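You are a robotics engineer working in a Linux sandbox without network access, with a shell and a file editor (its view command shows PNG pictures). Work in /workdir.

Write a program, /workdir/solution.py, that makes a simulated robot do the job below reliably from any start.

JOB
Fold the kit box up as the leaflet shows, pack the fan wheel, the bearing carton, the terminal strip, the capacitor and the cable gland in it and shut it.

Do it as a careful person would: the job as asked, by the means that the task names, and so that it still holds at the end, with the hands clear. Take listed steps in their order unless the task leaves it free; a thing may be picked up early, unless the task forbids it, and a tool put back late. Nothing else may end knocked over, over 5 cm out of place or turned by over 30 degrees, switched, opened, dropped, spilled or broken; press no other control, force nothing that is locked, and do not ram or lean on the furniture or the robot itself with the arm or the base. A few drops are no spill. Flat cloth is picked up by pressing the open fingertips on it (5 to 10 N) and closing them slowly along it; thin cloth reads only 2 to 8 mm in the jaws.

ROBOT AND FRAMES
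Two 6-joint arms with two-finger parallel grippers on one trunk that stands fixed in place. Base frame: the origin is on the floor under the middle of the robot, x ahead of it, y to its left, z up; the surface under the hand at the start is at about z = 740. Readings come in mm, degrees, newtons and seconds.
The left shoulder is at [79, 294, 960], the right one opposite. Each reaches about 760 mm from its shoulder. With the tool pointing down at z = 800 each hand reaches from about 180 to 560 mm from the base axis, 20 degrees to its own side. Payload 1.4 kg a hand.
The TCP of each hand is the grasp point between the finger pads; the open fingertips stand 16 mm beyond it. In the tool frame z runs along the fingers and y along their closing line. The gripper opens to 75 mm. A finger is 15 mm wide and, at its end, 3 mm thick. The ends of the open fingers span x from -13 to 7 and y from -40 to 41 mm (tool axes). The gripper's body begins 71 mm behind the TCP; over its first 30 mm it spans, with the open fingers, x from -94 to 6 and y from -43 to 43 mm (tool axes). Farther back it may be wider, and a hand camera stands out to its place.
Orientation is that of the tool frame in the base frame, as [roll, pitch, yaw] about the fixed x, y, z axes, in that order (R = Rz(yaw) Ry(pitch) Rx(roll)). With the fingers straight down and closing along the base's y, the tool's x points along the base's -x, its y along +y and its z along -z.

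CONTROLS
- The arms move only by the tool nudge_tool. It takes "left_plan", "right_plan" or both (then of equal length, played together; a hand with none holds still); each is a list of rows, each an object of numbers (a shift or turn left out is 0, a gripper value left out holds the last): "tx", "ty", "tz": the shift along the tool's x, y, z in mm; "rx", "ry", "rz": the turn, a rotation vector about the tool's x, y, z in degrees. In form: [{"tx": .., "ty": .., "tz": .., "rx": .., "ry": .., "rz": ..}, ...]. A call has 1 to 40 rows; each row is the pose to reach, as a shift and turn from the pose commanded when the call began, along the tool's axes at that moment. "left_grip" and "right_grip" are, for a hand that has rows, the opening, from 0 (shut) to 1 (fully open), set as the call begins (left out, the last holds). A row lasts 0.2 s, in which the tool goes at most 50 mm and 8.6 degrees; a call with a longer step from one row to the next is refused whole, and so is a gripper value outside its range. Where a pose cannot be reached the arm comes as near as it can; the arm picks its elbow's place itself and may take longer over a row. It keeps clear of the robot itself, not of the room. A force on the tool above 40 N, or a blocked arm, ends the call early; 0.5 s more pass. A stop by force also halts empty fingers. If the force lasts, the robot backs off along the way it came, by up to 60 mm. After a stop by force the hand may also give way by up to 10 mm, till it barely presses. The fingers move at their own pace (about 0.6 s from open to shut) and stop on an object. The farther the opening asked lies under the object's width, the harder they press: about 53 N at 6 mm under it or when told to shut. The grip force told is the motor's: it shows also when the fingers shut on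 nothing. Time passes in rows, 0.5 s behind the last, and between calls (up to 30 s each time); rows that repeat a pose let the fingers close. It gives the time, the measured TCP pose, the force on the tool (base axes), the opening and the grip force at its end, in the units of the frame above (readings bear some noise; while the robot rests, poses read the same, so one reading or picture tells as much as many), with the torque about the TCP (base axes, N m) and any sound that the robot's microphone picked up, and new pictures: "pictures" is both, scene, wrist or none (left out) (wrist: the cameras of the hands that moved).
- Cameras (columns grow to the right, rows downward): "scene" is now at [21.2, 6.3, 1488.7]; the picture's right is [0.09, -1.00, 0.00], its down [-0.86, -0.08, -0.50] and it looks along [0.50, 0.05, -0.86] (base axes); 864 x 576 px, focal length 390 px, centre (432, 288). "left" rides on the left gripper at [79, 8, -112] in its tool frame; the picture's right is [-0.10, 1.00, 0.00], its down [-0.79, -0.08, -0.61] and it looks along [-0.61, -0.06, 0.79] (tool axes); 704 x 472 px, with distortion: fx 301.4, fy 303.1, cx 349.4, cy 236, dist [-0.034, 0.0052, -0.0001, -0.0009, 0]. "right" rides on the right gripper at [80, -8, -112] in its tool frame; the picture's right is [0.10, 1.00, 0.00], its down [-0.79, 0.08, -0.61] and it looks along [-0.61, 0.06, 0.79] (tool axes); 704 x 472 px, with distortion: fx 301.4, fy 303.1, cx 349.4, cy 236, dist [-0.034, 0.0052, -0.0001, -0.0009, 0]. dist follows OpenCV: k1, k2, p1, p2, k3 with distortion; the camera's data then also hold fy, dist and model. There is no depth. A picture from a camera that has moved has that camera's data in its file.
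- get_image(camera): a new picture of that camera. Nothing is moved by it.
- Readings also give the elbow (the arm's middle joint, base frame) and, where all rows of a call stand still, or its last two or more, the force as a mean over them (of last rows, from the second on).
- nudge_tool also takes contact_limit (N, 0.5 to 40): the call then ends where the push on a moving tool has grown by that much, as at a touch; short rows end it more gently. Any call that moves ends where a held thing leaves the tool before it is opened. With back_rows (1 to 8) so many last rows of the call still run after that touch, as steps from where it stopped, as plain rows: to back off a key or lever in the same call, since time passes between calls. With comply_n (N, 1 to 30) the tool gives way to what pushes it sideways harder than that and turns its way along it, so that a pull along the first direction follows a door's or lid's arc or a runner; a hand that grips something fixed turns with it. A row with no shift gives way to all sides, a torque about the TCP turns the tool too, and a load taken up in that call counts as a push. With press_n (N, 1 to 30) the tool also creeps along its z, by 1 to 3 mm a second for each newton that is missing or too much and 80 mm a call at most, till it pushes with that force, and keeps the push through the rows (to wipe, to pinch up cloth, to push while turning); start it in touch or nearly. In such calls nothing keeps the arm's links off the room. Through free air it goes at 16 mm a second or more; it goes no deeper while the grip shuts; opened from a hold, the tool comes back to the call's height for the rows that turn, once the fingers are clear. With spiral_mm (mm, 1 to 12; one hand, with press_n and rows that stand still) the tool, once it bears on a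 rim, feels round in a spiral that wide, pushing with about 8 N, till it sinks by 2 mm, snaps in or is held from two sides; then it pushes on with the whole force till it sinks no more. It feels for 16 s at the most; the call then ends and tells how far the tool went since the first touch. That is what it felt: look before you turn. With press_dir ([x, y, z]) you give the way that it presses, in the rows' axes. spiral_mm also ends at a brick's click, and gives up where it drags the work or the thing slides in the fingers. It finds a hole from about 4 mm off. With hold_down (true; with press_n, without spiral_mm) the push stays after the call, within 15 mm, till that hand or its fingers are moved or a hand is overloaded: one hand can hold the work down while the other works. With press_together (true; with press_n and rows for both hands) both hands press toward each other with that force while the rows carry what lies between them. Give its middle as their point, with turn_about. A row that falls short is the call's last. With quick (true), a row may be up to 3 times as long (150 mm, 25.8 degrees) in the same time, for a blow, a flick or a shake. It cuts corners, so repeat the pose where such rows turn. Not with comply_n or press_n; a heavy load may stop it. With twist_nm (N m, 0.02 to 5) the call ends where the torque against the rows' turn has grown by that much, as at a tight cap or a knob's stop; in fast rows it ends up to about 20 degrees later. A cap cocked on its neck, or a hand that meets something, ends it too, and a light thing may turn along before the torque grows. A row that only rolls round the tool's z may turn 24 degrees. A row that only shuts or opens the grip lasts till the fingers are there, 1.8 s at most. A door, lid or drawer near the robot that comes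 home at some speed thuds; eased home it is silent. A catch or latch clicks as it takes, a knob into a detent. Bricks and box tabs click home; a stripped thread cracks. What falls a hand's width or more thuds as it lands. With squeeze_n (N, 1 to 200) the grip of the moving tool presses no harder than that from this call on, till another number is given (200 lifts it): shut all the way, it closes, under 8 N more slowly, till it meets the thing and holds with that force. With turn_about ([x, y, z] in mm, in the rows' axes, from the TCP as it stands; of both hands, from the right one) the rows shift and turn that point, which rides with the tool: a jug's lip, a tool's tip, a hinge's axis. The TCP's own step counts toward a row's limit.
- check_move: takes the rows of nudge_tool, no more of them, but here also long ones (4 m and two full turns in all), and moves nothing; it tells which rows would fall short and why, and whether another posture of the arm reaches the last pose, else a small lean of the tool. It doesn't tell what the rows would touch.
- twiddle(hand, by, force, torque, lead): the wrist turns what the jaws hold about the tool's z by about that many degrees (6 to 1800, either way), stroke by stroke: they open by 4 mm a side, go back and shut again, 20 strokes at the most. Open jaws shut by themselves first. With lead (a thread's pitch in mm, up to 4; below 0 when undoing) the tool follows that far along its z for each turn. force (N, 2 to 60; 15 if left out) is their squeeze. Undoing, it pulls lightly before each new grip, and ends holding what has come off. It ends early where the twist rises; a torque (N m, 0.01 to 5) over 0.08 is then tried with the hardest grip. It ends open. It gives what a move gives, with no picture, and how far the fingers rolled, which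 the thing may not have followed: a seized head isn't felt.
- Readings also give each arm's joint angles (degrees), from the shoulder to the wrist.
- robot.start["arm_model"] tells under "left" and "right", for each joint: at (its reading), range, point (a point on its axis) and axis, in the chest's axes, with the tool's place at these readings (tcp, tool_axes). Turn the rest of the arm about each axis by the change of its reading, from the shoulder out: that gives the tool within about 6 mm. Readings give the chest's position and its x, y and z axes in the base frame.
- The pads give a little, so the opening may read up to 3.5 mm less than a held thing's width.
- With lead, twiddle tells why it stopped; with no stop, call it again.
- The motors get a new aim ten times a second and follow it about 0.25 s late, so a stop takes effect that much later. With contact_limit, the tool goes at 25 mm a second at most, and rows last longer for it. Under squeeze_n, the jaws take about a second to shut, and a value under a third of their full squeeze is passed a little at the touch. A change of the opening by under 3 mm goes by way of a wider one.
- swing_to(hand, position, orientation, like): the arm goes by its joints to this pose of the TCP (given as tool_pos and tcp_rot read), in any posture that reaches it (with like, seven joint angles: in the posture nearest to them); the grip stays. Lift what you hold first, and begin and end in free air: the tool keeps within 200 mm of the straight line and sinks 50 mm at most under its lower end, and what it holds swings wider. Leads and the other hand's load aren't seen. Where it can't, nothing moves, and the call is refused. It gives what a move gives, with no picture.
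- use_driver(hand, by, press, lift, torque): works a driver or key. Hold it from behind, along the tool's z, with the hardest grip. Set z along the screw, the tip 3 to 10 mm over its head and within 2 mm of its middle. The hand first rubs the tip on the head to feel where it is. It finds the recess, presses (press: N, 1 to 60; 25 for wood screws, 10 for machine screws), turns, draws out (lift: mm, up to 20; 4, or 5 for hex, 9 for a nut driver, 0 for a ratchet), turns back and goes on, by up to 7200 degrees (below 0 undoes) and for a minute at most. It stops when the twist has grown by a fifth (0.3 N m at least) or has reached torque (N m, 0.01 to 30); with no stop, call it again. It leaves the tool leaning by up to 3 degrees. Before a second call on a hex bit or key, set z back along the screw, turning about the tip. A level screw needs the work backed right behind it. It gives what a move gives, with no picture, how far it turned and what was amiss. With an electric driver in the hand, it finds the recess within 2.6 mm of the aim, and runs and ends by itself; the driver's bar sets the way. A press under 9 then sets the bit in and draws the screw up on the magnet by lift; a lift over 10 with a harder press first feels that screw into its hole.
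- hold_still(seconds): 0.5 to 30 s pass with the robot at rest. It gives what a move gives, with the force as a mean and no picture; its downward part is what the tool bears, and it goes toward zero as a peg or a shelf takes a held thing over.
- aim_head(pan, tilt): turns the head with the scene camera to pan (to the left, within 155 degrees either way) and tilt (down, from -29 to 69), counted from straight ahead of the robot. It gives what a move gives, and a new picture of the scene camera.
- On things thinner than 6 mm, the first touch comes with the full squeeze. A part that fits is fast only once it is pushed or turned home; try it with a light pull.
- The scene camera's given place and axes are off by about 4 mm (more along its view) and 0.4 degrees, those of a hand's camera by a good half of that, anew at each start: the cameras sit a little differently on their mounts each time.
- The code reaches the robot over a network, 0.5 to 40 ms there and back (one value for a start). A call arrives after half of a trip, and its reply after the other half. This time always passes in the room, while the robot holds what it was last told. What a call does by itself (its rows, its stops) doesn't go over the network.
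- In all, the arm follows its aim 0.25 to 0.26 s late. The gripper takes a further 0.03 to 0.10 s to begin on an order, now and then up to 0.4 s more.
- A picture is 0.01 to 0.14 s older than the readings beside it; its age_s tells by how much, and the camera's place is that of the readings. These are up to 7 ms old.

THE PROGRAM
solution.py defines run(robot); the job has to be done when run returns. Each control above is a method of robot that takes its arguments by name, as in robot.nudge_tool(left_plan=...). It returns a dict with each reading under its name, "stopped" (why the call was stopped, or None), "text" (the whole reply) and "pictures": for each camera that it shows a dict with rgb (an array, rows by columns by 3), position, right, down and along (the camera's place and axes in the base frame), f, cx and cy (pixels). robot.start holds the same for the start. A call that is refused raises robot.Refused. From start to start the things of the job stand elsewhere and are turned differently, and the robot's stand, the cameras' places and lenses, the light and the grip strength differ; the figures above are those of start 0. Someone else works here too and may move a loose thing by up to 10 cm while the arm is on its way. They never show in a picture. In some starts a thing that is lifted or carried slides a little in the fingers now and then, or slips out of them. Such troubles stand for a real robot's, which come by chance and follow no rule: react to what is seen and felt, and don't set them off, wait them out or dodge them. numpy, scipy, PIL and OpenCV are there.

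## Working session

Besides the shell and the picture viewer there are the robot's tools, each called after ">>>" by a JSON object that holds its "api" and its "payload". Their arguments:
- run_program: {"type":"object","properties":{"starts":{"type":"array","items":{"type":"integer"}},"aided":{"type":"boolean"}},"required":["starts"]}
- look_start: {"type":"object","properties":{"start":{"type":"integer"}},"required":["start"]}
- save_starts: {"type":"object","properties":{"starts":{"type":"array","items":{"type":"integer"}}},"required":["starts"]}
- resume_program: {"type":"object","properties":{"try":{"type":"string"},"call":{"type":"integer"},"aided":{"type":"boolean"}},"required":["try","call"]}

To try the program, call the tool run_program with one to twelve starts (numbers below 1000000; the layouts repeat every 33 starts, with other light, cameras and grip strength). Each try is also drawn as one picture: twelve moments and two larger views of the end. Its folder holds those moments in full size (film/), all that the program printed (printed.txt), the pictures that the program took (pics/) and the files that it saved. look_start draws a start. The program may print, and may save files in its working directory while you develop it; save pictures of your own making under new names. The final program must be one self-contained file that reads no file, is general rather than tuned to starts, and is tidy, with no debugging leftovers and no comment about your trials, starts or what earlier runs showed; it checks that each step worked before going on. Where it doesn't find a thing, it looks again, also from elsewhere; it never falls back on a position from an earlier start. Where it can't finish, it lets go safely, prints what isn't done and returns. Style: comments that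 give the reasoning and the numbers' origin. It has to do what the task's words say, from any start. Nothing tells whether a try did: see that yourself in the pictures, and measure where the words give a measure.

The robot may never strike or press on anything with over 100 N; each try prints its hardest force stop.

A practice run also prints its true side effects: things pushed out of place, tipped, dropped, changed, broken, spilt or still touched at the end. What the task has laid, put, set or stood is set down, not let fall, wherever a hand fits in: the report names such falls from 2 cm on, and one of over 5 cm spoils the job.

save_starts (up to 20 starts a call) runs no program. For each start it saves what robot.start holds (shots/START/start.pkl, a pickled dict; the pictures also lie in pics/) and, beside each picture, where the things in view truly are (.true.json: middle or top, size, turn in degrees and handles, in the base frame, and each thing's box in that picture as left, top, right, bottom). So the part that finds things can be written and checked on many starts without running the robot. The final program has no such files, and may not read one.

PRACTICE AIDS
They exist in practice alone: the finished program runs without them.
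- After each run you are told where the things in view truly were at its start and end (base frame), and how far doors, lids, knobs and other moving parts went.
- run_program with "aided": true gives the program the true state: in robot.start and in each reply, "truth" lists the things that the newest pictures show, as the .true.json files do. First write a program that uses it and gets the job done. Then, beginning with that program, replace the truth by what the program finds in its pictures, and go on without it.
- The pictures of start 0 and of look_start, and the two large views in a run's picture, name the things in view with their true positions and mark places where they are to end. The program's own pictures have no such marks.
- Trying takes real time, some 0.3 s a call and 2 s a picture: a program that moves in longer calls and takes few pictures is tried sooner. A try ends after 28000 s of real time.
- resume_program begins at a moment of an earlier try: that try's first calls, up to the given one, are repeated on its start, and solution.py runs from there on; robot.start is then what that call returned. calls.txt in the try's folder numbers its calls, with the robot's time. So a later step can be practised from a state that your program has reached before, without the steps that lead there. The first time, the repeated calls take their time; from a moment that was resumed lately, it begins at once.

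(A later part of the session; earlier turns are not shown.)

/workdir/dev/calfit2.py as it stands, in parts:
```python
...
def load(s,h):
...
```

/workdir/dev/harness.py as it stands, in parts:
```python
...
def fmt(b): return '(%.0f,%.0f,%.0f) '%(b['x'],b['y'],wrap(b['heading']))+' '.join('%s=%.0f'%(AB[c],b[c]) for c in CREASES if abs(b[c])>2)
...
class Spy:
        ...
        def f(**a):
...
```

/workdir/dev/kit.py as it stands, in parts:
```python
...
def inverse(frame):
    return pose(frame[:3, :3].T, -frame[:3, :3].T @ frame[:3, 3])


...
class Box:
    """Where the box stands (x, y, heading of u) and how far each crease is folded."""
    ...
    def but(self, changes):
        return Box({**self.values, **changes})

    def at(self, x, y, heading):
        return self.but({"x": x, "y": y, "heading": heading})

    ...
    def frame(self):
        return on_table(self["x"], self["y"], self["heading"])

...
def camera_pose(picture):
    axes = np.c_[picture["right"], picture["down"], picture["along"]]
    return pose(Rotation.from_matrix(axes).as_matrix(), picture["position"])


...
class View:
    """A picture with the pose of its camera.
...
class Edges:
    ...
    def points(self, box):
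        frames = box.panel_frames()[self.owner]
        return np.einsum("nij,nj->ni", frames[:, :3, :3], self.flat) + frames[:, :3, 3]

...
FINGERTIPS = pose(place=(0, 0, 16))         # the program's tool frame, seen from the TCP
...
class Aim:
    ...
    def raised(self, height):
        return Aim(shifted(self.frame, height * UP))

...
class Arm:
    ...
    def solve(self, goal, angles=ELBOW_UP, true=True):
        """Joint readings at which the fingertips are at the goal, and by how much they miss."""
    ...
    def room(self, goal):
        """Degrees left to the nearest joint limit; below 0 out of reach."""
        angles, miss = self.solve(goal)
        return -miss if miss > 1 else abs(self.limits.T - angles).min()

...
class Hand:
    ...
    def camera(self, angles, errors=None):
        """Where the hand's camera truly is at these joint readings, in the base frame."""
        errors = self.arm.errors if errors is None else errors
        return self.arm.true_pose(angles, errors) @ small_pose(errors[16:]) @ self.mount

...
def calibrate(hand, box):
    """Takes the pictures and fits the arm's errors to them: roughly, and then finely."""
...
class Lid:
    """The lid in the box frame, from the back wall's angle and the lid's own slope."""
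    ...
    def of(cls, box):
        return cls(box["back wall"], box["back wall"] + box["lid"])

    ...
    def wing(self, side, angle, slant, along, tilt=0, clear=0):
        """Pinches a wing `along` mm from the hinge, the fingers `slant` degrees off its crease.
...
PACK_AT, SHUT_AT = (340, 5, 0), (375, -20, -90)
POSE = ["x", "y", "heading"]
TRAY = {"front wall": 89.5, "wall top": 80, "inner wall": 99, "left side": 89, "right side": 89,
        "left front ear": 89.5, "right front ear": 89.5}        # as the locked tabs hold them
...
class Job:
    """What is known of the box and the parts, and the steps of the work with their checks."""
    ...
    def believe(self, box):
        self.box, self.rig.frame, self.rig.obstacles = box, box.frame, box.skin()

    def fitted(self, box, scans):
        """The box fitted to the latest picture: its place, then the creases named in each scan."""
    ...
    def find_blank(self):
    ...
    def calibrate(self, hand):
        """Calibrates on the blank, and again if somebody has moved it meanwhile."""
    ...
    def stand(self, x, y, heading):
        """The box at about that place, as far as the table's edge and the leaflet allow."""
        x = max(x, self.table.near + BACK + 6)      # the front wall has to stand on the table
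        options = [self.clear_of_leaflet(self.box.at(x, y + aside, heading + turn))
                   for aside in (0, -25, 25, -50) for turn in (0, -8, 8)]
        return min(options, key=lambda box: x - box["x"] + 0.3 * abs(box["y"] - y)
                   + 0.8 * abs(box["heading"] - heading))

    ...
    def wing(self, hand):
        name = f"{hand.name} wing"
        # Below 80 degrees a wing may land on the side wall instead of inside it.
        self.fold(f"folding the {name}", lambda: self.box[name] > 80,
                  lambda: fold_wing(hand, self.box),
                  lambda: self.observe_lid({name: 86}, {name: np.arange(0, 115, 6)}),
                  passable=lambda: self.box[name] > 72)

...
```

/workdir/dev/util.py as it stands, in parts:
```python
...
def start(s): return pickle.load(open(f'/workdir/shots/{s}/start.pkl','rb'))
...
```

View /workdir/pics/ends114.png

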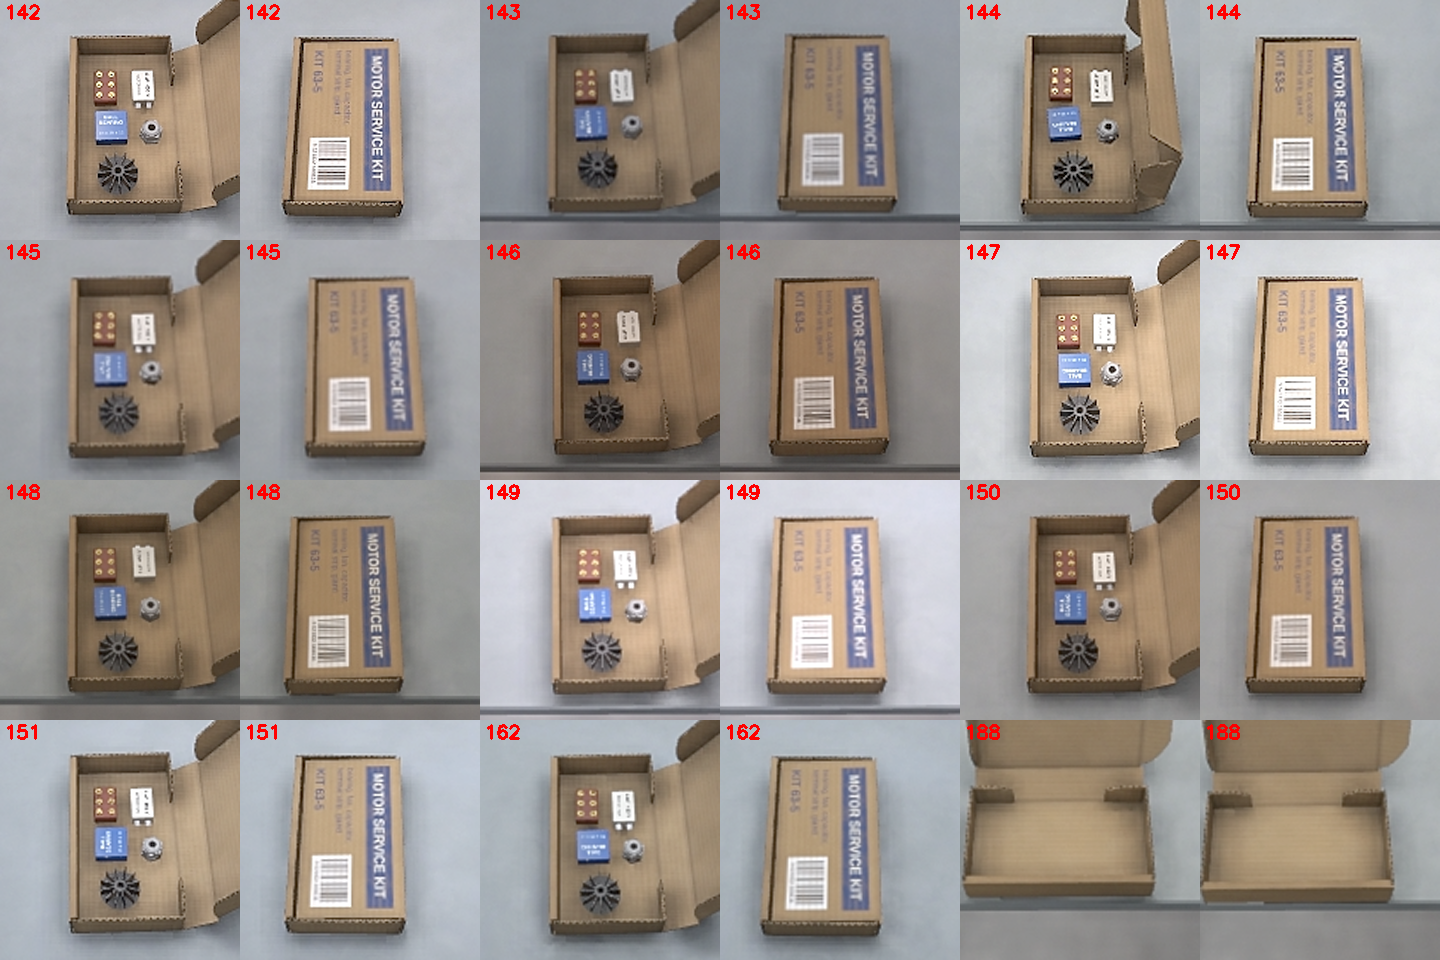

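```bash
cd /workdir && ls -t dev | head -40; cat dev/harness.py; ls runs/114_start188 runs/114_start188/pics | head -30; tail -50 runs/114_start188/calls.txt | tr '\n' ';'
```

```text
kit.py
ends.py
__pycache__
harness.py
gl.py
ds.py
x.py
w.py
margins.py
edge.py
full.py
lint.py
rl.py
t.sh
wt.py
probe.py
dry.py
ob.py
ed.py
sv.py
fg.py
fp.py
pc.py
k.sh
v.py
l.sh
sp.py
hp.py
st.py
go.sh
t.py
tp.py
calfit2.py
calres13.pkl
calres8.pkl
calres24.pkl
calres2.pkl
calres29.pkl
blank_mean.npy
calfit1.py
"""dev harness: logging, truth comparison, resume"""
import sys,os,glob,pickle,time,traceback,warnings; sys.path.insert(0,'/workdir/dev'); warnings.filterwarnings('ignore')
import numpy as np, kit
from kit import *
np.set_printoptions(precision=1,suppress=True,linewidth=200)
AB={c:''.join(w[0] for w in c.split()) for c in CREASES}; TN={'left lid wing':'left wing','right lid wing':'right wing','lid flap':'flap'}
def fmt(b): return '(%.0f,%.0f,%.0f) '%(b['x'],b['y'],wrap(b['heading']))+' '.join('%s=%.0f'%(AB[c],b[c]) for c in CREASES if abs(b[c])>2)
def tru(T):
    o={}
    for t in T or []:
        n=t['name'][8:]
        if t['name']=='kit box': o.update(x=t['centre'][0],y=t['centre'][1],heading=t['yaw']+90)
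        elif 'now' in t: o[TN.get(n,n)]=t['now']
    return o
class Spy:
    def __init__(s,robot,n): s.r=robot; s.n=n; s.start=robot.start; s.Refused=robot.Refused; s.job=None; s.truth=None; s.film=False; s.log=open('log.txt','w',buffering=1)
    def __getattr__(s,k):
        def f(**a):
            if s.film and k=='nudge_tool': a['pictures']='both' if a.get('pictures') else 'scene'
            s.n+=1; r=getattr(s.r,k)(**a); j=s.job; line='%d %s'%(s.n,k[:5])
            for c,p in (r.get('pictures') or {}).items():
                pickle.dump(dict(p,truth=r.get('truth'),err=j.rig.camera_error,box=j.box and j.box.values),open(f'p{s.n:03d}_{c}.pkl','wb'))
                if c=='scene': s.truth=r.get('truth')
            if 'left_tool_pos' in r:
                j.rig.readings.update(r); fr=sys._getframe(1); names=[]
                while fr and len(names)<1:
                    if fr.f_code.co_name not in('call','move','go','swing','turn_joints','reach','rise','park','look','wait','<lambda>') : names.append('%s:%d'%(fr.f_code.co_name,fr.f_lineno))
                    fr=fr.f_back
                line+=' '+names[0]
                for h in j.rig.hands.values():
                    if h.name+'_plan' in a:
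                        n=h.now; line+=' |%s aim%s got%s rot%s F%s jaw%.1f'%(h.name[0],h.aim.frame[:3,3].round().astype(int),n[:3,3],turn_of(n@inverse(h.aim.frame)).round().astype(int),(-np.array(h.reading('ft_force'))@j.rig.frame[:3,:3]).round().astype(int),h.jaw)
                if s.film and r.get('truth'): line+=' '+' '.join(('%s=%.1f' if k in('wall top','front wall') else '%s=%.0f')%(AB.get(k,k[0]),v) for k,v in tru(r['truth']).items() if abs(v)>2)
            extra=[l[:220] for l in r['text'].split('\n') if l.split(':')[0] not in r or 'heard' in l or 'out of reach' in l]
            if r.get('stopped'): extra.append('STOP '+r['stopped'])
            s.log.write(' '.join(line.split()+extra).replace('[ ','[')+'\n')
            return r
        return f
def mend(job):
    if not hasattr(job,'gaze'): job.gaze=np.array([0,58]); job.rig.gaze=(0,58); job.lid_home=False; job.rig.obstacles=job.box.skin()
    return job
def run(robot,resume=None,stop=None,film=(),patch=None):
    """resume=(run,call) or {start-key:(run,call)}"""
    first=0
    if resume:
        first,job=pickle.load(open('/workdir/runs/%s/job%d.pkl'%resume,'rb')); spy=Spy(robot,resume[1]); job.rig.robot=spy; job.rig.readings.update(robot.start); job.rig.clicks=0
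    if resume: mend(job)
    if not resume: spy=Spy(robot,0); job=Job(spy)
    spy.job=job; ob=Job.observe
    def observe(self,*a,**k):
        ob(self,*a,**k); T=tru(spy.truth); e=Edges(self.box,self.view).found()
        spy.log.write('  OBS %s ag%.2f  ERR %s\n'%(fmt(self.box),np.nanmean(e),' '.join('%s%+.0f'%(AB.get(k,k[0]),wrap(self.box[k]-v) if k=='heading' else self.box[k]-v) for k,v in T.items() if k in POSE or abs(self.box[k]-v)>3.5)))
    Job.observe=observe
    if patch: patch(job)
    out=[]
    for i,(name,step,*args) in list(enumerate(job.steps()))[first:]:
        job.rig.robot=None; v=job.view; job.view=None; keep=job.rig.readings.pop('pictures',None); pickle.dump((i,job),open(f'job{spy.n}.pkl','wb')); job.rig.robot=spy; job.view=v
        if stop and stop in name: break
        if job.view is None and i: job.view=job.rig.look(job.gaze)
        spy.film=any(f in name for f in film); n0=spy.n; t=time.time(); c=time.process_time(); spy.log.write('== %d %s\n'%(n0,name))
        try: step(*args)
        except Exception as e:
            print('FAILED',name,'@%d'%n0,'call',spy.n,repr(e) if isinstance(e,Trouble) else traceback.format_exc()[-700:]); break
        finally: spy.log.write('   took %d calls %.0fs cpu %.0fs\n'%(spy.n-n0,time.time()-t,time.process_time()-c))
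    print('end',job.box and fmt(job.box))
def offset(du=0,dz=0):
    """pretend that the front hand's calibration is off during the tuck"""
    def patch(job):
        f=kit.tuck_flap
        def g(front,back,*a):
            front.point=front.point+[du,0,dz]; f(front,back,*a); front.point=front.point-[du,0,dz]
        kit.tuck_flap=g
    return patch
def tabs(job):
    def shut(self):
        p=Across(job.left,(-BACK,0),-U); h=p.hand
        h.reach(p.aim(-7,58),90,grip=0)
        for f in (10,20,30):
            h.go(p.aim(-7,50,0,(0,-2)),p.aim(-7,48,0,(0,-f)))
            h.go(p.aim(-7,56),push=8)
        h.go(p.aim(-4,60),grip=30); h.go(p.aim(-4,25)); h.go(p.aim(-4,25),grip=0,squeeze=17)
        h.go(p.aim(-4,15,0,(0,-26)),push=2); h.go(p.aim(-4,15,0,(0,-6)),push=6); h.go(p.aim(-4,15,0,(0,-6)),grip=30,squeeze=200); h.go(p.aim(-4,75))
    Job.shut=shut
def two(job):
    f=Job.fold
    def g(self,*a,**k): k['tries']=2; f(self,*a,**k)
    Job.fold=g
def drops(job):
    """practice only: lets two parts go on their way over the wall"""
    rng=np.random.default_rng(int(abs(job.left.read_pose).sum()*1000)); S=Job.set_down; log=job.rig.robot.log
    plan={job.parts[rng.choice([1,0,2,3,0])].name:rng.choice([126,116,108,100,92]),'cable gland':rng.choice([112,102,102,90,70])}
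    def sd(part,hand,way,aim,opening):
        if opening==9 and len(way)>1 and part.name in plan:
            v=plan.pop(part.name); vb=abs(apply(inverse(job.box.frame),way[-1].frame[:3,3])[1]); lifted=hand.aim.raised(CARRY)
            hand.go(lifted,hand.midway(lifted,way[0]),*way[:-1],way[-2].towards(way[-1],min(1,(166.5-v)/(166.5-vb))),speed=130,turn=8)
            hand.go(hand.aim,grip=min(75,hand.jaw+6)); part.place=hand.now[:2,3]; raise Trouble('let go at %d'%v)
        S(part,hand,way,aim,opening)
    Job.set_down=staticmethod(sd)
    L=Job.locate
    def locate(self,part):
        L(self,part); T={t['name']:t for t in self.rig.robot.truth or []}.get(part.name)
        f=lambda p: apply(inverse(self.box.frame),p).round().astype(int)
        log.write('  PART %s %s yaw%.0f true %s\n'%(part.name,f([*part.place,TABLE_Z])[:2],part.yaw,T and (f(T['centre']),T.get('yaw'))))
    Job.locate=locate
runs/114_start188:
calls.txt
film
film.png
pics
printed.txt
solution.py

runs/114_start188/pics:
000_left.json
000_left.png
000_right.json
000_right.png
000_scene.json
000_scene.png
003_scene.json
003_scene.png
004_scene.json
004_scene.png
006_left.json
006_left.png
008_left.json
008_left.png
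011_left.json
011_left.png
014_left.json
014_left.png
016_left.json
016_left.png
019_left.json
295 504.6 s nudge_tool;296 505.7 s nudge_tool;297 507.1 s swing_to;298 508.4 s nudge_tool;299 509.7 s nudge_tool;300 511.4 s swing_to;301 511.4 s get_image;302 513.3 s swing_to;303 514.4 s nudge_tool;304 517.0 s nudge_tool;305 518.2 s swing_to;306 519.1 s nudge_tool;307 520.4 s nudge_tool;308 521.6 s nudge_tool;309 521.6 s check_move;310 526.3 s nudge_tool;311 534.8 s hold_still;312 536.6 s nudge_tool;313 538.1 s nudge_tool;314 539.0 s nudge_tool;315 540.1 s nudge_tool;316 541.6 s swing_to;317 542.9 s nudge_tool;318 544.2 s nudge_tool;319 545.8 s swing_to;320 545.8 s get_image;321 547.7 s swing_to;322 548.8 s nudge_tool;323 551.4 s nudge_tool;324 552.2 s swing_to;325 553.6 s nudge_tool;326 555.3 s nudge_tool;327 556.8 s swing_to;328 556.8 s get_image;329 559.1 s swing_to;330 560.2 s nudge_tool;331 562.7 s nudge_tool;332 563.6 s swing_to;333 564.9 s nudge_tool;334 566.6 s nudge_tool;335 568.1 s swing_to;336 568.2 s get_image;337 570.1 s swing_to;338 571.3 s nudge_tool;339 573.8 s nudge_tool;340 574.7 s swing_to;341 576.0 s nudge_tool;342 577.8 s nudge_tool;343 579.3 s swing_to;344 579.3 s get_image;
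```

```bash
cd /workdir && cat dev/full.py dev/dry.py dev/margins.py | head -170; ls shots | head -50 | tr '\n' ' '
```

```text
"""whole-job dry run (no physics): catches Python errors and unreachable aims.  full.py RUN START"""
import sys,glob,traceback,time; sys.path.insert(0,'/workdir/dev')
from dry import *
import dry
from harness import mend
kit.agreement=lambda *a:1; kit.print=lambda *a: None; Hand.feasible=lambda s,a:a
PH=kit.press_lid; kit.press_lid=lambda *a:(PH(*a),True)[1]; kit.print_shows=lambda *a:True
Job.fitted=lambda s,b,sc:b
SW=Hand.swing; TJ=Hand.turn_joints; det=[]
def tj(s,a):
    fr=sys._getframe(1); L=fr.f_locals
    if 'ways' in L and len(L['ways'])>1: det.append('%s[%s %s %.0f>%.0f/%.0f]'%(fr.f_back.f_code.co_name,s.name[0],[round(x) for x in (L['first'].frame[2,3]-L['start'].frame[2,3],L['last'].frame[2,3]-L['aim'].frame[2,3])],L['ways'][0][0],max(w[0] for w in L['ways']),L['wanted']))
    TJ(s,a)
Hand.turn_joints=tj
BP=np.array([[x,y,z] for x in (-94,-60,-30,6) for y in (-43,0,43) for z in (-87,-130,-175,-220)]+[[x,y,z] for x in (50,100) for y in(-28,28) for z in(-108,-155)])
MV=Rig.move; hh=[]
def mv(s,paths,**k):
    MV(s,paths,**k); A,B=(Aim(h.arm.forward(h.posture)[0]) for h in s.hands.values())
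    hh.append(min(clearance(A,0,apply(B.frame,BP)),clearance(B,0,apply(A.frame,BP))))
Rig.move=mv
def go(runno,start):
    f=sorted(glob.glob(f'/workdir/runs/{runno}_start{start}/job*.pkl'),key=lambda p:int(p.split('job')[-1][:-4]))
    first,job=pickle.load(open(f[3],'rb')); mend(job); d=f[3].rsplit('/',1)[0]; job.locked=False; job.rig.clicks=0
    p=pickle.load(open(sorted(glob.glob(d+'/p0[0-5]*_scene.pkl'))[-1],'rb')); job.view=View(p,camera_pose(p)@p['err']); rig=job.rig
    job.table.wide|=(paint([np.argwhere(job.table.top)])>0)&(MAP_X<480)
    rig.left.arm.limits[2,0]=rig.right.arm.limits[2,0]=20; rig.call=lambda *a,**k: rec.append(None); view=job.view; rig.look=lambda g:(rig.park(),view)[1]
    L=job.locate; cur=[None]
    job.locate=lambda part: L(part) if part.place is None else None
    T=job.take; S=job.set_down
    def take(part,cw): _,facing,*_=job.grasps(part,cw)[0]; JW[0]=part.width(facing); cur[0]=facing; return T(part,cw)
    def sd(part,hand,way,aim,*a): S(part,hand,way,aim,*a); part.yaw+=bearing(*aim.frame[:2,0])-cur[0]
    job.take=take; job.set_down=sd
    Across.outer_finger=property(lambda s:42 if abs(s.point[1])>100 else 0)
    out=[str([round(job.stand(*SIDES_AT)[k]) for k in POSE])]
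    for name,step,*args in job.steps()[first:]:
        rec.clear(); det.clear(); hh.clear(); JW[0]=9 if 'shut' not in name else 60; e=''
        try: step(*args)
        except Trouble as t: e=str(t)
        except Exception: print(name,traceback.format_exc()[-600:]); sys.exit()
        R=[r for r in rec if r]
        if R:
            w=min(R); x=min(r[5] for r in R)
            if e or w[0]<2 or x<165 or det or min(hh)<HH: out.append('  %s: %.0f%s%d@%s%d x%.0f hh%.0f %s %s'%(name,*w[:5],x,min(hh),e,' '.join(det)))
        elif e: out.append(name+' '+e)
    print(start,'\n'.join(out))
import os; HH=float(os.environ.get('HH',0))
for s in sys.argv[2:]: go(sys.argv[1],s)
"""kinematic dry run of the primitives: least joint room per step, for the arm models of several starts"""
import sys,pickle; sys.path.insert(0,'/workdir/dev')
import kit; from kit import *
np.set_printoptions(precision=0,suppress=True,linewidth=200)
class Fake:
    Refused=KeyError
    def __init__(s,start): s.start=start
rec=[]
def setup(start):
    rig=Rig(Fake(pickle.load(open(f'/workdir/shots/{start}/start.pkl','rb'))))
    rig.call=lambda *a,**k: rec.append(None)
    return rig
Hand.now=property(lambda s:s.aim.frame); JW=[3]; Hand.jaw=property(lambda s:JW[0])
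def note(h,goal,q):
    L=h.arm.limits; m=np.minimum(q-L[:,0],L[:,1]-q); m[2]=min(m[2],q[2]-20); miss=np.linalg.norm((h.arm.true_pose(q)-goal.frame)[:3,3])
    fr=sys._getframe(2)
    while fr.f_code.co_name in('move','go','swing','turn_joints','tj','mv','reach','rise','<dictcomp>','nc','sw','both','pinch','unpinch'): fr=fr.f_back
    if fr.f_code.co_name=='park': return
    P=apply(goal.frame,[[x,y,z] for x in (-94,6) for y in (-43,43) for z in (-87,-117,-150)]+[[100,y,z] for y in(-25,25) for z in(-108,-150)]); low=P[P[:,2]<862]
    rec.append((m.min() if miss<1 else -miss,h.name[0],int(m.argmin()),fr.f_code.co_name,fr.f_lineno,low[:,0].min() if len(low) else 999))
NC=Hand.command_for
def nc(s,g,q): r=NC(s,g,q); note(s,g,r[0]); return r
Hand.command_for=nc
def run(rig,at,name,f,jaw=3):
    rec.clear(); rig.frame=on_table(*at); JW[0]=jaw; e=''
    for h in rig.hands.values(): h.park()
    try: f()
    except Trouble as t: e=str(t)
    R=[r for r in rec if r]; w=min(R); return '%s:%dc %.0f%s%d@%s%d x%.0f %s'%(name,len(rec)-len(R),*w[:5],min(r[5] for r in R),e)
if __name__=='__main__':
  for s in map(int,sys.argv[1:]):
    rig=setup(s); l,r=rig.left,rig.right; print(s,l.arm.points[0],r.arm.points[0])
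    B=lambda at,**k: Box({q.replace('_',' '):v for q,v in k.items()}).at(*at)
    route=lambda a,b:[B(np.array(a)+t*(np.array(b)-a)) for t in np.linspace(0,1,13)]
    for a in [(FRONT_AT,'tipF',lambda:tip_over_wall(l,-1)),(FRONT_AT,'roll',lambda:roll_front(l)),(FRONT_AT,'tipB',lambda:tip_over_wall(r,1)),
      (FRONT_AT,'carry',lambda:carry_box(r,route(FRONT_AT,PACK_AT)),9),(PACK_AT,'raise',lambda:raise_lid(r,B(PACK_AT,back_wall=15))),
      (PACK_AT,'wingL',lambda:fold_wing(l,B(PACK_AT,back_wall=44,lid=31))),(PACK_AT,'wingR',lambda:fold_wing(r,B(PACK_AT,back_wall=38,lid=31))),
      (PACK_AT,'flap',lambda:fold_flap(r,B(PACK_AT,back_wall=36,lid=32))),(PACK_AT,'carry',lambda:carry_box(r,route(PACK_AT,SHUT_AT)),9),(SHUT_AT,'shut',lambda:shut_lid(l,r),60)]:
        print('  ',run(rig,*a))
"""least joint room of each primitive over arm models and stand offsets"""
import sys,glob; sys.path.insert(0,'/workdir/dev')
from dry import *
from multiprocessing import Pool
Hand.feasible=lambda s,a:a
Across.finger=lambda s,w:(42 if abs(s.point[1])>100 else (0 if w>0 else -60),50)
def one(runno):
    f=sorted(glob.glob(f'/workdir/runs/{runno}/job*.pkl'),key=lambda p:int(p.split('job')[-1][:-4]))[5]
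    i,job=pickle.load(open(f,'rb')); rig=job.rig; rig.call=lambda *a,**k: rec.append(None); l,r=rig.left,rig.right
    for h in (l,r): h.arm.limits[2,0]=20
    B=lambda at,**k: Box({q.replace('_',' '):v for q,v in k.items()}).at(*at)
    route=lambda a,b:[B(np.array(a)+t*(np.array(b)-a)) for t in np.linspace(0,1,13)]
    def shut(at):
        front, back = Across(l, (-68, 0), -U), Across(r, (68, 0), U)
        lower_lid(front, back, Lid(35,62)); tuck_flap(front, back, 21); press_lid(l); seat_tabs(l)
    P={'sideL':(SIDES_AT,lambda at:fold_side(l,0),3),'sideR':(SIDES_AT,lambda at:fold_side(r,0),3),
       'earL':(SIDES_AT,lambda at:fold_ears(l,[-1,1]),3),'earR':(SIDES_AT,lambda at:fold_ears(r,[-1,1]),3),
       'tipF':(FRONT_AT,lambda at:tip_over_wall(l,-1),3),'roll':(FRONT_AT,lambda at:roll_front(l),3),'tipB':(FRONT_AT,lambda at:tip_over_wall(r,1),3),
       'carry1':(FRONT_AT,lambda at:carry_box(r,route(at,PACK_AT)),9),
       'raise':(PACK_AT,lambda at:raise_lid(r,B(at,back_wall=13)),3),'wingL':(PACK_AT,lambda at:fold_wing(l,B(at,back_wall=40,lid=35)),3),
       'wingR':(PACK_AT,lambda at:fold_wing(r,B(at,back_wall=33,lid=38)),3),'flap':(PACK_AT,lambda at:fold_flap(r,B(at,back_wall=28,lid=40)),3),
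       'carry2':(PACK_AT,lambda at:carry_box(r,route(at,SHUT_AT)),9),'shut':(SHUT_AT,shut,60)}
    out={}
    for name,(at,f,jaw) in P.items():
        if sel and name not in sel: continue
        for d in OFF:
            a=np.array(at)+d; rec.clear(); rig.frame=on_table(*a); rig.obstacles=np.array([[400,0,700]]); JW[0]=jaw; e=0
            for h in rig.hands.values(): h.park()
            try: f(a)
            except Trouble as t: e=1
            R=[x for x in rec if x]; w=min(R); out[name,d]=(-99 if e else w[0],)+w[1:5]
    return out
OFF=eval(sys.argv[3]) if len(sys.argv)>3 else [(0,0,0),(17,0,0),(-17,0,0),(-60,0,0),(0,17,7),(0,-17,-7),(0,17,-7),(0,-17,7)]
sel=sys.argv[2].split(',') if len(sys.argv)>2 else None
runs=[s if "_" in s else "102_start"+s for s in sys.argv[1].split(",")]
with Pool(2) as p: res=p.map(one,runs)
print(OFF)
for name in dict.fromkeys(k[0] for k in res[0]):
    print('%-7s'%name,' '.join('%4.0f/%-3.0f%s%d'%(min(o[name,d][0] for o in res),np.median([o[name,d][0] for o in res]),*min(o[name,d] for o in res)[1:3]) for d in OFF), min(o[name,OFF[0]] for o in res)[3:])
0 1 10 11 12 13 14 15 16 17 18 19 2 20 21 22 23 24 25 26 27 28 29 3 30 31 32 4 5 6 7 8 9 
```

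```bash
cd /workdir && ls -d runs/1[01]*_start* | while read d; do n=$(ls $d/job*.pkl 2>/dev/null | wc -l); [ $n -gt 8 ] && echo -n "${d#runs/}:$n "; done; echo; cat runs/114_start188/pics/035_right.json 2>/dev/null; ls runs/114_start188/pics/*right.png | tr '\n' ' '; cat dev/rl.py | head -40
```

```text
102_start0:27 102_start1:26 102_start11:27 102_start12:26 102_start14:27 102_start2:26 102_start22:16 102_start23:28 102_start4:27 102_start5:27 102_start7:26 102_start9:26 104_start52:27 104_start53:26 104_start54:27 104_start55:9 104_start56:27 104_start57:26 104_start58:26 104_start59:27 104_start60:26 104_start61:27 104_start62:27 104_start63:27 111_start100:24 111_start101:27 111_start104:29 111_start106:23 111_start110:23 111_start111:24 111_start113:23 111_start121:28 111_start122:24 111_start128:24 112_start101:27 112_start104:28 112_start106:27 112_start110:27 112_start111:27 112_start113:27 112_start122:27 112_start128:27 
runs/114_start188/pics/000_right.png runs/114_start188/pics/038_right.png runs/114_start188/pics/040_right.png runs/114_start188/pics/043_right.png runs/114_start188/pics/045_right.png runs/114_start188/pics/048_right.png runs/114_start188/pics/050_right.png runs/114_start188/pics/053_right.png runs/114_start188/pics/055_right.png runs/114_start188/pics/057_right.png runs/114_start188/pics/060_right.png runs/114_start188/pics/062_right.png runs/114_start188/pics/065_right.png import sys,pickle,glob; sys.path.insert(0,'/workdir/dev')
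import kit; from kit import *
np.set_printoptions(precision=0,suppress=True,linewidth=200)
for run in sys.argv[1:]:
  f=sorted(glob.glob(f'/workdir/runs/{run}/job*.pkl'),key=lambda p:int(p.split('job')[-1][:-4]))[5]
  i,job=pickle.load(open(f,'rb')); h=job.right; h.arm.limits[2,0]=20
  print(run)
  for x in (270,285,300,320,345,365):
    box=Box({'back wall':14}).at(x,5,0); lid=Lid.of(box); row=[]
    for slant in (50,60,70,80,90,100):
        def held(back,slope,clear=0): return Lid(back,slope).wing(h.side,26,slant,62,clear=clear)
        aims=[lid.wing(-1,0,slant,62,28,42),lid.wing(-1,0,slant,62,28,0),held(90,90),held(27,92)]
        r=[h.arm.room(box.frame@a.frame) for a in aims]; row.append('%d:%4.0f%4.0f'%(slant,min(r[:2]),min(r[2:])))
    print(x,' | '.join(row))
```

>>> {"api": "save_starts", "payload": {"starts": [188]}}

```text
shots/188: start.pkl, pics/000_scene.true.json, pics/000_right.true.json, pics/000_left.true.json
```

```bash
cd /workdir && cat runs/114_start188/pics/038_right.json; echo; ls runs/114_start188/pics/*scene.png | xargs -n1 basename | tr '\n' ' '; sed -n 1225,1440p dev/kit.py
```

```text
{"position": [298.5, -275.0, 941.7], "right": [-0.769, 0.6386, -0.0294], "down": [0.2377, 0.3283, 0.9142], "along": [0.5935, 0.6961, -0.4042], "f": 301.4, "cx": 349.4, "cy": 236.0, "fy": 303.1, "dist": [-0.034, 0.0052, -0.0001, -0.0009, 0], "model": "radial", "age_s": 0.122}
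000_scene.png 003_scene.png 004_scene.png 036_scene.png 067_scene.png 082_scene.png 096_scene.png 110_scene.png 124_scene.png 137_scene.png 165_scene.png 192_scene.png 212_scene.png 232_scene.png 244_scene.png 263_scene.png 285_scene.png 304_scene.png 312_scene.png 319_scene.png 339_scene.png 359_scene.png 367_scene.png 375_scene.png 383_scene.png     @property
    def lean(self):
        fingers = self.hand.now[:3, 2]
        return bearing(-fingers[2], fingers @ self.outward)

    def finger(self, which):
        """How far out and how high the outer (1) or the inner fingertip (-1) is."""
        tip = self.hand.now[:3, 3] + which * self.closing(self.lean) * self.hand.jaw / 2
        return (tip - self.point) @ self.outward, tip[2]


def hold_down(hand, place, force, jaw, lean=28, twist=0):
    """Presses the fingertips on flat card, leaning to the hand's own side to leave the other room.

    With a `twist` the hand's body is turned that far away from the robot.
    """
    aim = pointing([*place, CARD], -hand.outward * sin(lean) - UP * cos(lean), hand.outward)
    aim = Aim(aim.frame @ pose(rotation(-twist * hand.side * UP)))
    hand.reach(aim.raised(9), 90, grip=jaw)
    hand.go(aim.pushing(-2 * UP), aim.pushing(force), speed=25)


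def slide_box(rig, route, table_edge):
    """Slides the blank along a route of poses, with the fingertips of both hands pressed on it.

    The fingers grip card better (0.65) than the card grips the table (0.42), and 250 mm apart
    they can turn it too.
    """
    # The card slips a little under the fingers, and so turns by an eighth less than they do.
    start, heading = route[0], route[len(route) // 2]["heading"]
    moves = [inverse(start.frame) @ box.frame
             @ pose(rotation((box["heading"] - start["heading"]) / 8 * UP)) for box in route]
    spots = {hand: 125 * hand.side * np.array([sin(heading), cos(heading)])
             for hand in rig.hands.values()}
    near = None
    if max(start["left side"], start["right side"]) > 20:
        # With the sides up, one hand presses behind the other, between the walls and ears.
        # Nearer than 262 mm its body would meet the robot's.
        least = max(262, table_edge + 10)
        front = max(-91, *((least - box["x"]) / max(cos(box["heading"]), 0.3) for box in route))
        near = rig.left if wrap(heading) < 9 else rig.right
        spots = {near: (min(front, 0), 15 * near.side), near.other: (165, -45 * near.side)}
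    press, paths = 10, {}
    for hand, spot in spots.items():
        places = [apply(move, [*spot, CARD]) for move in moves]
        drags = [0 * UP, *(0.55 * press * unit(step) for step in np.diff(places, axis=0))]
        own = hand.side * rig.frame[1, :3]
        # The near hand leans to its own side, to let the other arm pass.
        leans = [0.48 * own if hand is near else 0.3 * hand.towards_shoulder(p) for p in places]
        paths[hand] = [hand.eased(pointing(place, -lean - UP, own, drag - press * UP))
                       for place, lean, drag in zip(places, leans, drags)]
        hand.reach(paths[hand][0].raised(9), 90, grip=0)
    rig.move({hand: [path[0].pushing(-2 * UP), path[0]] for hand, path in paths.items()}, speed=25)
    rig.move(paths, speed=60)
    # The soft arms trail by about 4 mm for each newton that is missing.
    trail = {hand: (hand.aim.frame - hand.now)[:3, 3] * [1, 1, 0] for hand in paths}
    if max(map(np.linalg.norm, trail.values())) > 11:
        rig.move({hand: [hand.aim.pushing(hand.aim.load[0] + trail[hand] / 5)] for hand in paths})
    ends = {hand: Aim(hand.now) for hand in paths}
    rig.move({hand: [end, end.raised(10), hand.eased(end.at_height(85))]
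              for hand, end in ends.items()}, speed=120, push=5)


def start_side(plane):
    """Gives a flat side wall its first bend, so that a fingertip gets under it.

    One finger presses the floor down while the other catches the wall's cut edge; squeezing and
    rolling the hand about the pressing finger then lifts that edge.
    """
    hand, tilt = plane.hand, 0

    def press(out, lean, force, bearer, inward, jaw=JAW):
        return plane.aim(out, CARD, lean + tilt, (-inward, -force), -jaw, bearer)

    hand.go(plane.aim(52, 12, -7, jaw=JAW), speed=150, grip=JAW)
    hand.go(plane.aim(52, 0, -7, (0, -2), JAW), plane.aim(44, 0, -7, (-4, -2), JAW), speed=15)
    # The edge as it is felt is surer than as it was seen.
    plane.point += plane.outward * np.clip(plane.finger(1)[0] - 42.2, -6, 6)
    inner = plane.finger(1)[0] - JAW
    hand.go(press(inner, -2, 6, -0.2, 4), press(inner, -2, 25, 0, 4), speed=25, push=4)
    tilt = plane.lean + 2
    hand.go(press(inner, -2, 25, 0.5, 6), grip=0, squeeze=8)
    hand.go(press(inner, -2, 25, 0.6, 6), press(inner, -2, 25, 1, 6), press(inner, 1, 25, 1, 6),
            turn=2, grip=0, squeeze=17)
    hand.go(press(inner, 19, 25, 1, 5, 71), turn=2, grip=0, squeeze=22)
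    caught = plane.finger(1)[0] > 20
    hand.rig.wait(2)
    hand.go(press(inner, 19, 4, 1, 0, 71), push=8, grip=JAW, squeeze=200)
    hand.go(plane.aim(15, 35, 10), plane.aim(50, 35, -10), speed=120, turn=8)
    return caught


def fold_side(hand, angle):
    """Folds up the side wall on this hand's side, which now stands at `angle`."""
    plane = Across(hand, SIDEWAYS * hand.outward, hand.outward)
    hand.swing(plane.aim(14, 80))
    hold_down(hand.other, (15, -70 * hand.side), 3 * hand.outward - 20 * UP, 52)
    for _ in range(4):
        if angle < 8 and not start_side(plane):
            continue
        hand.go(plane.aim(60, 55 if angle > 8 else 35, -10), plane.aim(56, 12, -27),
                speed=100, turn=8, grip=0)
        hand.go(plane.aim(52, 1, -27, (0, -1.5)), speed=15)
        hand.go(plane.aim(43, 1, -27, (-3, -1)), plane.aim(42, 1, -27, (-6.5, -1)),
                plane.aim(38, 12, -27, (-7, 2)), plane.under(50, 34, -25, 5.5), speed=30)
        if plane.finger(1)[0] > 12:             # else the finger has slipped over the wall
            break
        hand.go(plane.aim(20, 45, -10), plane.aim(52, 45, -10), speed=100)
        angle = 0
    else:
        raise Trouble("the side wall's edge slips off the finger")
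    hand.go(*(plane.under(a, radius, -15, force) for a, radius, force in (
        (75, 31, 5), (90, 31, 5), (105, 31, 5.5), (120, 28, 6), (135, 26, 7.5), (153, 26, 13))))
    hand.rig.wait(10)
    hand.go(plane.under(120, 31, -15, 3), plane.under(100, 31, -15, 1), plane.aim(25, 35, -15),
            plane.aim(25, 90, -5), speed=80)
    hand.other.rise()


def straighten_side(hand, angle):
    """Pushes a side wall that has sagged outward a little past upright."""
    plane = Across(hand, SIDEWAYS * hand.outward, hand.outward)
    hand.reach(plane.aim(22 + 45 * cos(angle), 32, -10), 90, grip=0)
    hand.go(plane.aim(6, 32, -10, (-0.5, 0)), plane.aim(0, 32, -10, (-1.5, 0)), speed=80)
    hand.rig.wait(2)
    hand.go(plane.aim(30, 32, -10), plane.aim(30, 90, -10), speed=120)


def fold_ear(hand, end):
    """Sweeps an ear (`end`: -1 front, 1 back) round its upright crease with the shut fingers."""
    def normal(angle):
        return np.array([-end * sin(angle), -hand.side * cos(angle), 0])

    def aim(angle, force=0, radius=33):
        turned = max(angle, 0)
        place = (np.array([end * 63.2, hand.side * SIDEWAYS, 14]) + radius * normal(angle - 90)
                 - normal(angle) * (5.5 + end))
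        # Leaning back lets the tip push, and not the wedge above it on the ear's top edge.
        back = np.interp(turned, [0, 70], [15, 4] if end > 0 else [27, 13])
        lean = about(place, back * np.cross(normal(turned), UP))
        if end > 0:
            upright = pointing(place, -UP, normal(45 + 0.7 * turned), force * normal(angle))
            return hand.eased(Aim(lean @ upright.frame, *upright.load))
        # Leaning along a front ear keeps the hand off the robot's body, and later the other hand.
        along = np.interp(turned, [55, 100], [np.interp(root[0], [250, 345], [33, 0]), 16])
        lean = lean @ about(place, along * np.cross(normal(turned - 90), UP))
        # The fingers turn with the ear as far as the wrist allows.
        for facing in np.arange(max(turned, 22), 180, 2):
            frame = lean @ pointing(place, -UP, normal(facing + 90)).frame
            if hand.arm.room(hand.rig.frame @ frame) > 3:
                break
        return Aim(frame, force * normal(angle))

    root = apply(hand.rig.frame, [end * 63.2, hand.side * SIDEWAYS, 0])
    top = 137 if end > 0 else 146               # where the fingers meet the side wall
    hand.reach(aim(-38, radius=38), 80, grip=0)
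    hand.go(*(aim(a, np.interp(a, [-15, 10], [0, 1.6])) for a in np.linspace(-30, top, 15)),
            speed=60, turn=8)
    hand.rig.wait(5)
    hand.go(*(aim(a, np.interp(a, [100, top], [0, 1.6])) for a in np.linspace(top, 70, 7)[1:]),
            *(hand.eased(aim(70).at_height(z)) for z in (45, 80)), speed=100, turn=8)


def fold_ears(hand, ends):
    """Folds ears on this hand's side, while the other hand holds the floor down."""
    hold_down(hand.other, (0, -66 * hand.side), -18 * UP, 40)
    for end in ends:
        fold_ear(hand, end)
    hand.other.rise()


def tip_over_wall(holder, end):
    """Gives the front (`end` -1) or back wall (1) its first bend.

    These are too long to be pinched up.  One hand holds the wall flat on the table, and the other
    takes the tray by a side wall and tips it up over that crease.
    """
    hand, top = holder.other, 44
    near = V * np.sign(hand.towards_shoulder(np.zeros(3))[1])
    grasp = np.array([-25.0 * end, 0, 20])
    plane = Across(hand, grasp + SIDEWAYS * near, near)
    plane.camera_side = hand.outward

    def pinch(z=20):
        return plane.aim(1, z).moved(about(grasp, -37 * end * V))

    def tipped(angle, force):
        aim = pinch().moved(about([end * BACK, 0, CARD / 2], end * angle * V))
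        return aim.pushing(force * np.array([end * sin(angle + 12), 0, cos(angle + 12)]))

    hand.swing(pinch(95))
    hand.go(pinch(), speed=120, grip=35)
    hold_down(holder, (85 * end, -12 * near[1]), -23 * UP, 0, lean=39, twist=50)
    hand.go(pinch(), grip=0, squeeze=200)
    # One aim more is checked than is used, to keep a margin to the other arm.
    way = hand.feasible([tipped(5, 2)] + [tipped(a, 4) for a in (12, 20, 28, 35, 38, 41, top, 46)])
    hand.go(*way[:-1] or way, speed=80)
    hand.rig.wait(3)
    hand.go(tipped(35, 2), tipped(0.6 * top, 2), speed=80)
    holder.go(Aim(holder.aim.frame), push=8)
    holder.go(holder.aim.moved(pose(place=50 * holder.outward + 100 * UP)), speed=150)
    hand.go(*(tipped(a, 0) for a in np.linspace(0.5 * top, 0, 4)), speed=80)
    hand.go(pinch(), grip=30)
    hand.go(pinch(100), speed=150)


def seat_tabs(hand):
    """Presses on the double front wall's inner edge, which drives its tabs into their slots."""
    plane = Across(hand, (-BACK + 7, 0), -U)
    hand.reach(plane.aim(0, 58), 90, grip=0)
    hand.go(plane.aim(0, 50, 0, (0, -2)), plane.aim(0, 48, 0, (0, -18)))
    hand.rise()


def roll_front(hand):
    """Lifts the front wall, rolls it over the ears and presses its tabs into their slots."""
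```

```bash
cd /workdir && cat > dev/rp.py <<'EOF'
"""offline replay of an unaided run's calibration: rp.py RUN -> /tmp/RUN.pkl"""
import sys,glob,json,pickle,warnings; sys.path.insert(0,'/workdir/dev'); warnings.filterwarnings('ignore')
import kit; from kit import *
from PIL import Image
def pic(f): return dict(json.load(open(f[:-3]+'json')),rgb=np.array(Image.open(f).convert('RGB')))
class Fake:
    Refused=KeyError
    def __init__(s,start): s.start=start
if __name__=='__main__':
    run=sys.argv[1]; d=f'/workdir/runs/{run}/pics'; job=Job(Fake(pickle.load(open('/workdir/shots/%s/start.pkl'%run.split('start')[1],'rb'))))
    rig=job.rig; rig.call=lambda *a,**k:None
    sc=sorted(glob.glob(d+'/*scene.png'))[1:]
    def look(g): p=pic(sc.pop(0)); return View(p,camera_pose(p)@rig.camera_error)
    rig.look=look; job.find_blank()
    for h in rig.hands.values():
        fs=sorted(glob.glob(d+f'/*{h.name}.png'))[1:]; kit.calibration_aims=lambda *a,n=len(fs):[0]*n
        def hl(h=h,fs=fs):
            p=pic(fs.pop(0)); T=camera_pose(p)@inverse(h.mount); q=h.arm.solve(T,true=False)[0]; T=T@inverse(FINGERTIPS)
            rig.readings.update({h.name+'_tool_pos':T[:3,3],h.name+'_tcp_rot':Rotation.from_matrix(T[:3,:3]).as_euler('xyz',True),h.name+'_joint angles':np.insert(q,2,0)})
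            return View(p,h.camera(h.angles))
        h.look=hl; h.swing=lambda a:None; calibrate(h,job.box); del h.look,h.swing; print(h.arm.errors.round(1))
    p=pic(sc[-1]); job.view=View(p,camera_pose(p)@rig.camera_error); del rig.look,rig.call; rig.robot=None
    pickle.dump(job,open(f'/tmp/{run}.pkl','wb')); print(job.table.near)
EOF
export OMP_NUM_THREADS=1; python dev/rp.py 114_start188 && cat > /tmp/a.py <<'EOF'
import sys,pickle,glob; sys.path.insert(0,'/workdir/dev')
import kit; from kit import *
from harness import fmt
job=pickle.load(open('/tmp/114_start188.pkl','rb')); job.locked=True
b=job.fitted(job.box.at(368,7,1).but({**TRAY,'back wall':39,'lid':33,'left wing':86,'right wing':12,'left back ear':88,'right back ear':88}),[{"back wall": np.arange(10, 70, 7), "lid": np.arange(0, 65, 7)}])
print(fmt(b)); job.believe(b); pickle.dump(job,open('/tmp/188b.pkl','wb'))
lid=Lid.of(b)
for h in job.rig.hands.values():
  print(h.arm.limits.T, h.arm.points[0])
  for slant in (38,44,50,56,62):
    row=[]
    for clear in (55,40,25,0):
        a=lid.wing(h.side,12,slant,82,13,clear); q,m=h.arm.solve(b.frame@a.frame); row.append('%5.0f'%h.arm.room(b.frame@a.frame))
    print(slant,*row,q.round())
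EOF
python /tmp/a.py
```

```text
[-0.  -0.3  0.2  1.2  0.6 -0.1  0.1 -0.   0.4  0.4  6.   5.6  1.5 -0.2
 -0.4 -0.1  2.8 -0.3 -2.7  0.1 -0.1 -0.1]
[-0.3 -0.2 -0.3 -2.3 -2.6 -4.   0.1  0.   0.5  0.4 -7.   3.4  0.1 -0.4
 -0.6 -0.3  2.4  0.1  0.6 -0.3  0.1  0.2]
304.0
(368,16,1) fw=90 wt=80 iw=99 bw=32 l=33 ls=89 lfe=90 lbe=90 lw=89 rs=89 rfe=90 rbe=89 rw=11
[[-148.  -88.   20.  -88.    2. -118.]
 [ 173.  118.  175.   88.  178.  118.]] [ 60.1 299.9 919.2]
38     7    11    15    20 [ 11.  55.  56.  68.  55. -45.]
44    18    21    25    30 [  9.  50.  66.  58.  51. -44.]
50    27    31    34    40 [  8.  45.  76.  48.  46. -42.]
56    37    39    39    40 [  6.  42.  84.  38.  42. -40.]
62    34    35    35    36 [  5.  39.  92.  28.  38. -36.]
[[-148.  -88.   20.  -88.    2. -118.]
 [ 173.  118.  175.   88.  178.  118.]] [  60.1 -300.1  919.2]
38    -8    -5    -1     7 [ 13.  66.  35.  81.  58. -41.]
44     7    11    14    20 [ 12.  57.  52.  68.  53. -40.]
50    19    23    26    31 [ 10.  52.  64.  57.  49. -38.]
56    30    34    37    42 [  9.  48.  74.  46.  45. -35.]
62    37    37    38    39 [  8.  44.  84.  34.  41. -31.]
```

```bash
cd /workdir && export OMP_NUM_THREADS=1; cat > /tmp/a.py <<'EOF'
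import sys,pickle,glob; sys.path.insert(0,'/workdir/dev')
import kit; from kit import *
def load(run):
    if run.endswith('pkl'): return pickle.load(open(run,'rb'))
    f=sorted(glob.glob(f'/workdir/runs/{run}/job*.pkl'),key=lambda p:int(p.split('job')[-1][:-4]))[5]
    return pickle.load(open(f,'rb'))[1]
for run in ['/tmp/188b.pkl','112_start122','104_start56','102_start23','104_start62']:
  job=load(run); print(run,job.table.near,[round(job.stand(*PACK_AT)[k]) for k in POSE])
  for h in job.rig.hands.values():
   h.arm.limits[2,0]=20
   for x in (340,385):
    b=Box({'back wall':32,'lid':33}).at(x,16 if h.side<0 else -6,0); lid=Lid.of(b); raised=Lid(57,97); out=[]
    for slant in (38,42,46,50):
        A=[lid.wing(h.side,12,slant,82,13,55)]+[raised.wing(h.side,a,slant,82) for a in (100,137,150)]
        out.append(''.join('%4.0f'%h.arm.room(b.frame@a.frame) for a in A))
    print(' ',h.name[0],x,' |'.join(out),h.arm.solve(b.frame@A[-1].frame)[0].round())
EOF
python /tmp/a.py
```

```text
/tmp/188b.pkl 304.0 [376, 5, 0]
  l 340   15  51  24   8 |  22  48  22   4 |  28  45  19   1 |  34  42  15  -7 [ 49.  43.  79.  73. 140. 118.]
  l 385  -12  58  30  13 |   8  54  28  10 |  17  51  26   7 |  25  48  23   3 [ 45.  50.  66.  77. 142. 115.]
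  r 340    7  53  23   6 |  14  49  21   3 |  21  46  18   0 |  27  43  15  -8 [ 47.  43.  78.  75. 143. 118.]
  r 385  -23  56  29  12 | -18  53  27   9 |   7  50  25   6 |  17  47  23   2 [ 44.  51.  63.  79. 145. 116.]
112_start122 306.0 [378, 5, 0]
  l 340   15  50  25   9 |  21  47  23   5 |  27  43  20   1 |  33  40  16  -5 [ 48.  41.  81.  73. 140. 118.]
  l 385  -16  58  31  14 |   8  54  29  11 |  17  51  27   8 |  24  47  24   4 [ 44.  48.  69.  75. 142. 114.]
  r 340    6  53  23   6 |  14  50  20   3 |  21  46  17  -2 |  28  43  14  -9 [ 48.  44.  75.  76. 143. 118.]
  r 385  -20  56  28  11 |  -5  53  26   8 |   7  49  24   5 |  17  46  22   1 [ 45.  53.  59.  82. 145. 117.]
104_start56 302.0 [374, 5, 0]
  l 340   14  50  26   9 |  21  47  23   6 |  27  44  20   2 |  33  41  17  -4 [ 48.  42.  80.  73. 141. 118.]
  l 385   -5  58  31  14 |   7  54  30  11 |  16  51  27   8 |  24  47  25   4 [ 44.  49.  68.  75. 142. 114.]
  r 340    6  53  23   6 |  14  50  20   3 |  21  46  18  -2 |  28  43  15  -9 [ 48.  45.  74.  77. 143. 118.]
  r 385  -20  56  28  11 |  -6  53  26   8 |   6  49  24   5 |  16  46  22   2 [ 45.  54.  58.  82. 145. 116.]Traceback (most recent call last):
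  File "/tmp/a.py", line 8, in <module>
    job=load(run); print(run,job.table.near,[round(job.stand(*PACK_AT)[k]) for k in POSE])
                             ^^^^^^^^^^^^^^
AttributeError: 'Table' object has no attribute 'near'
```

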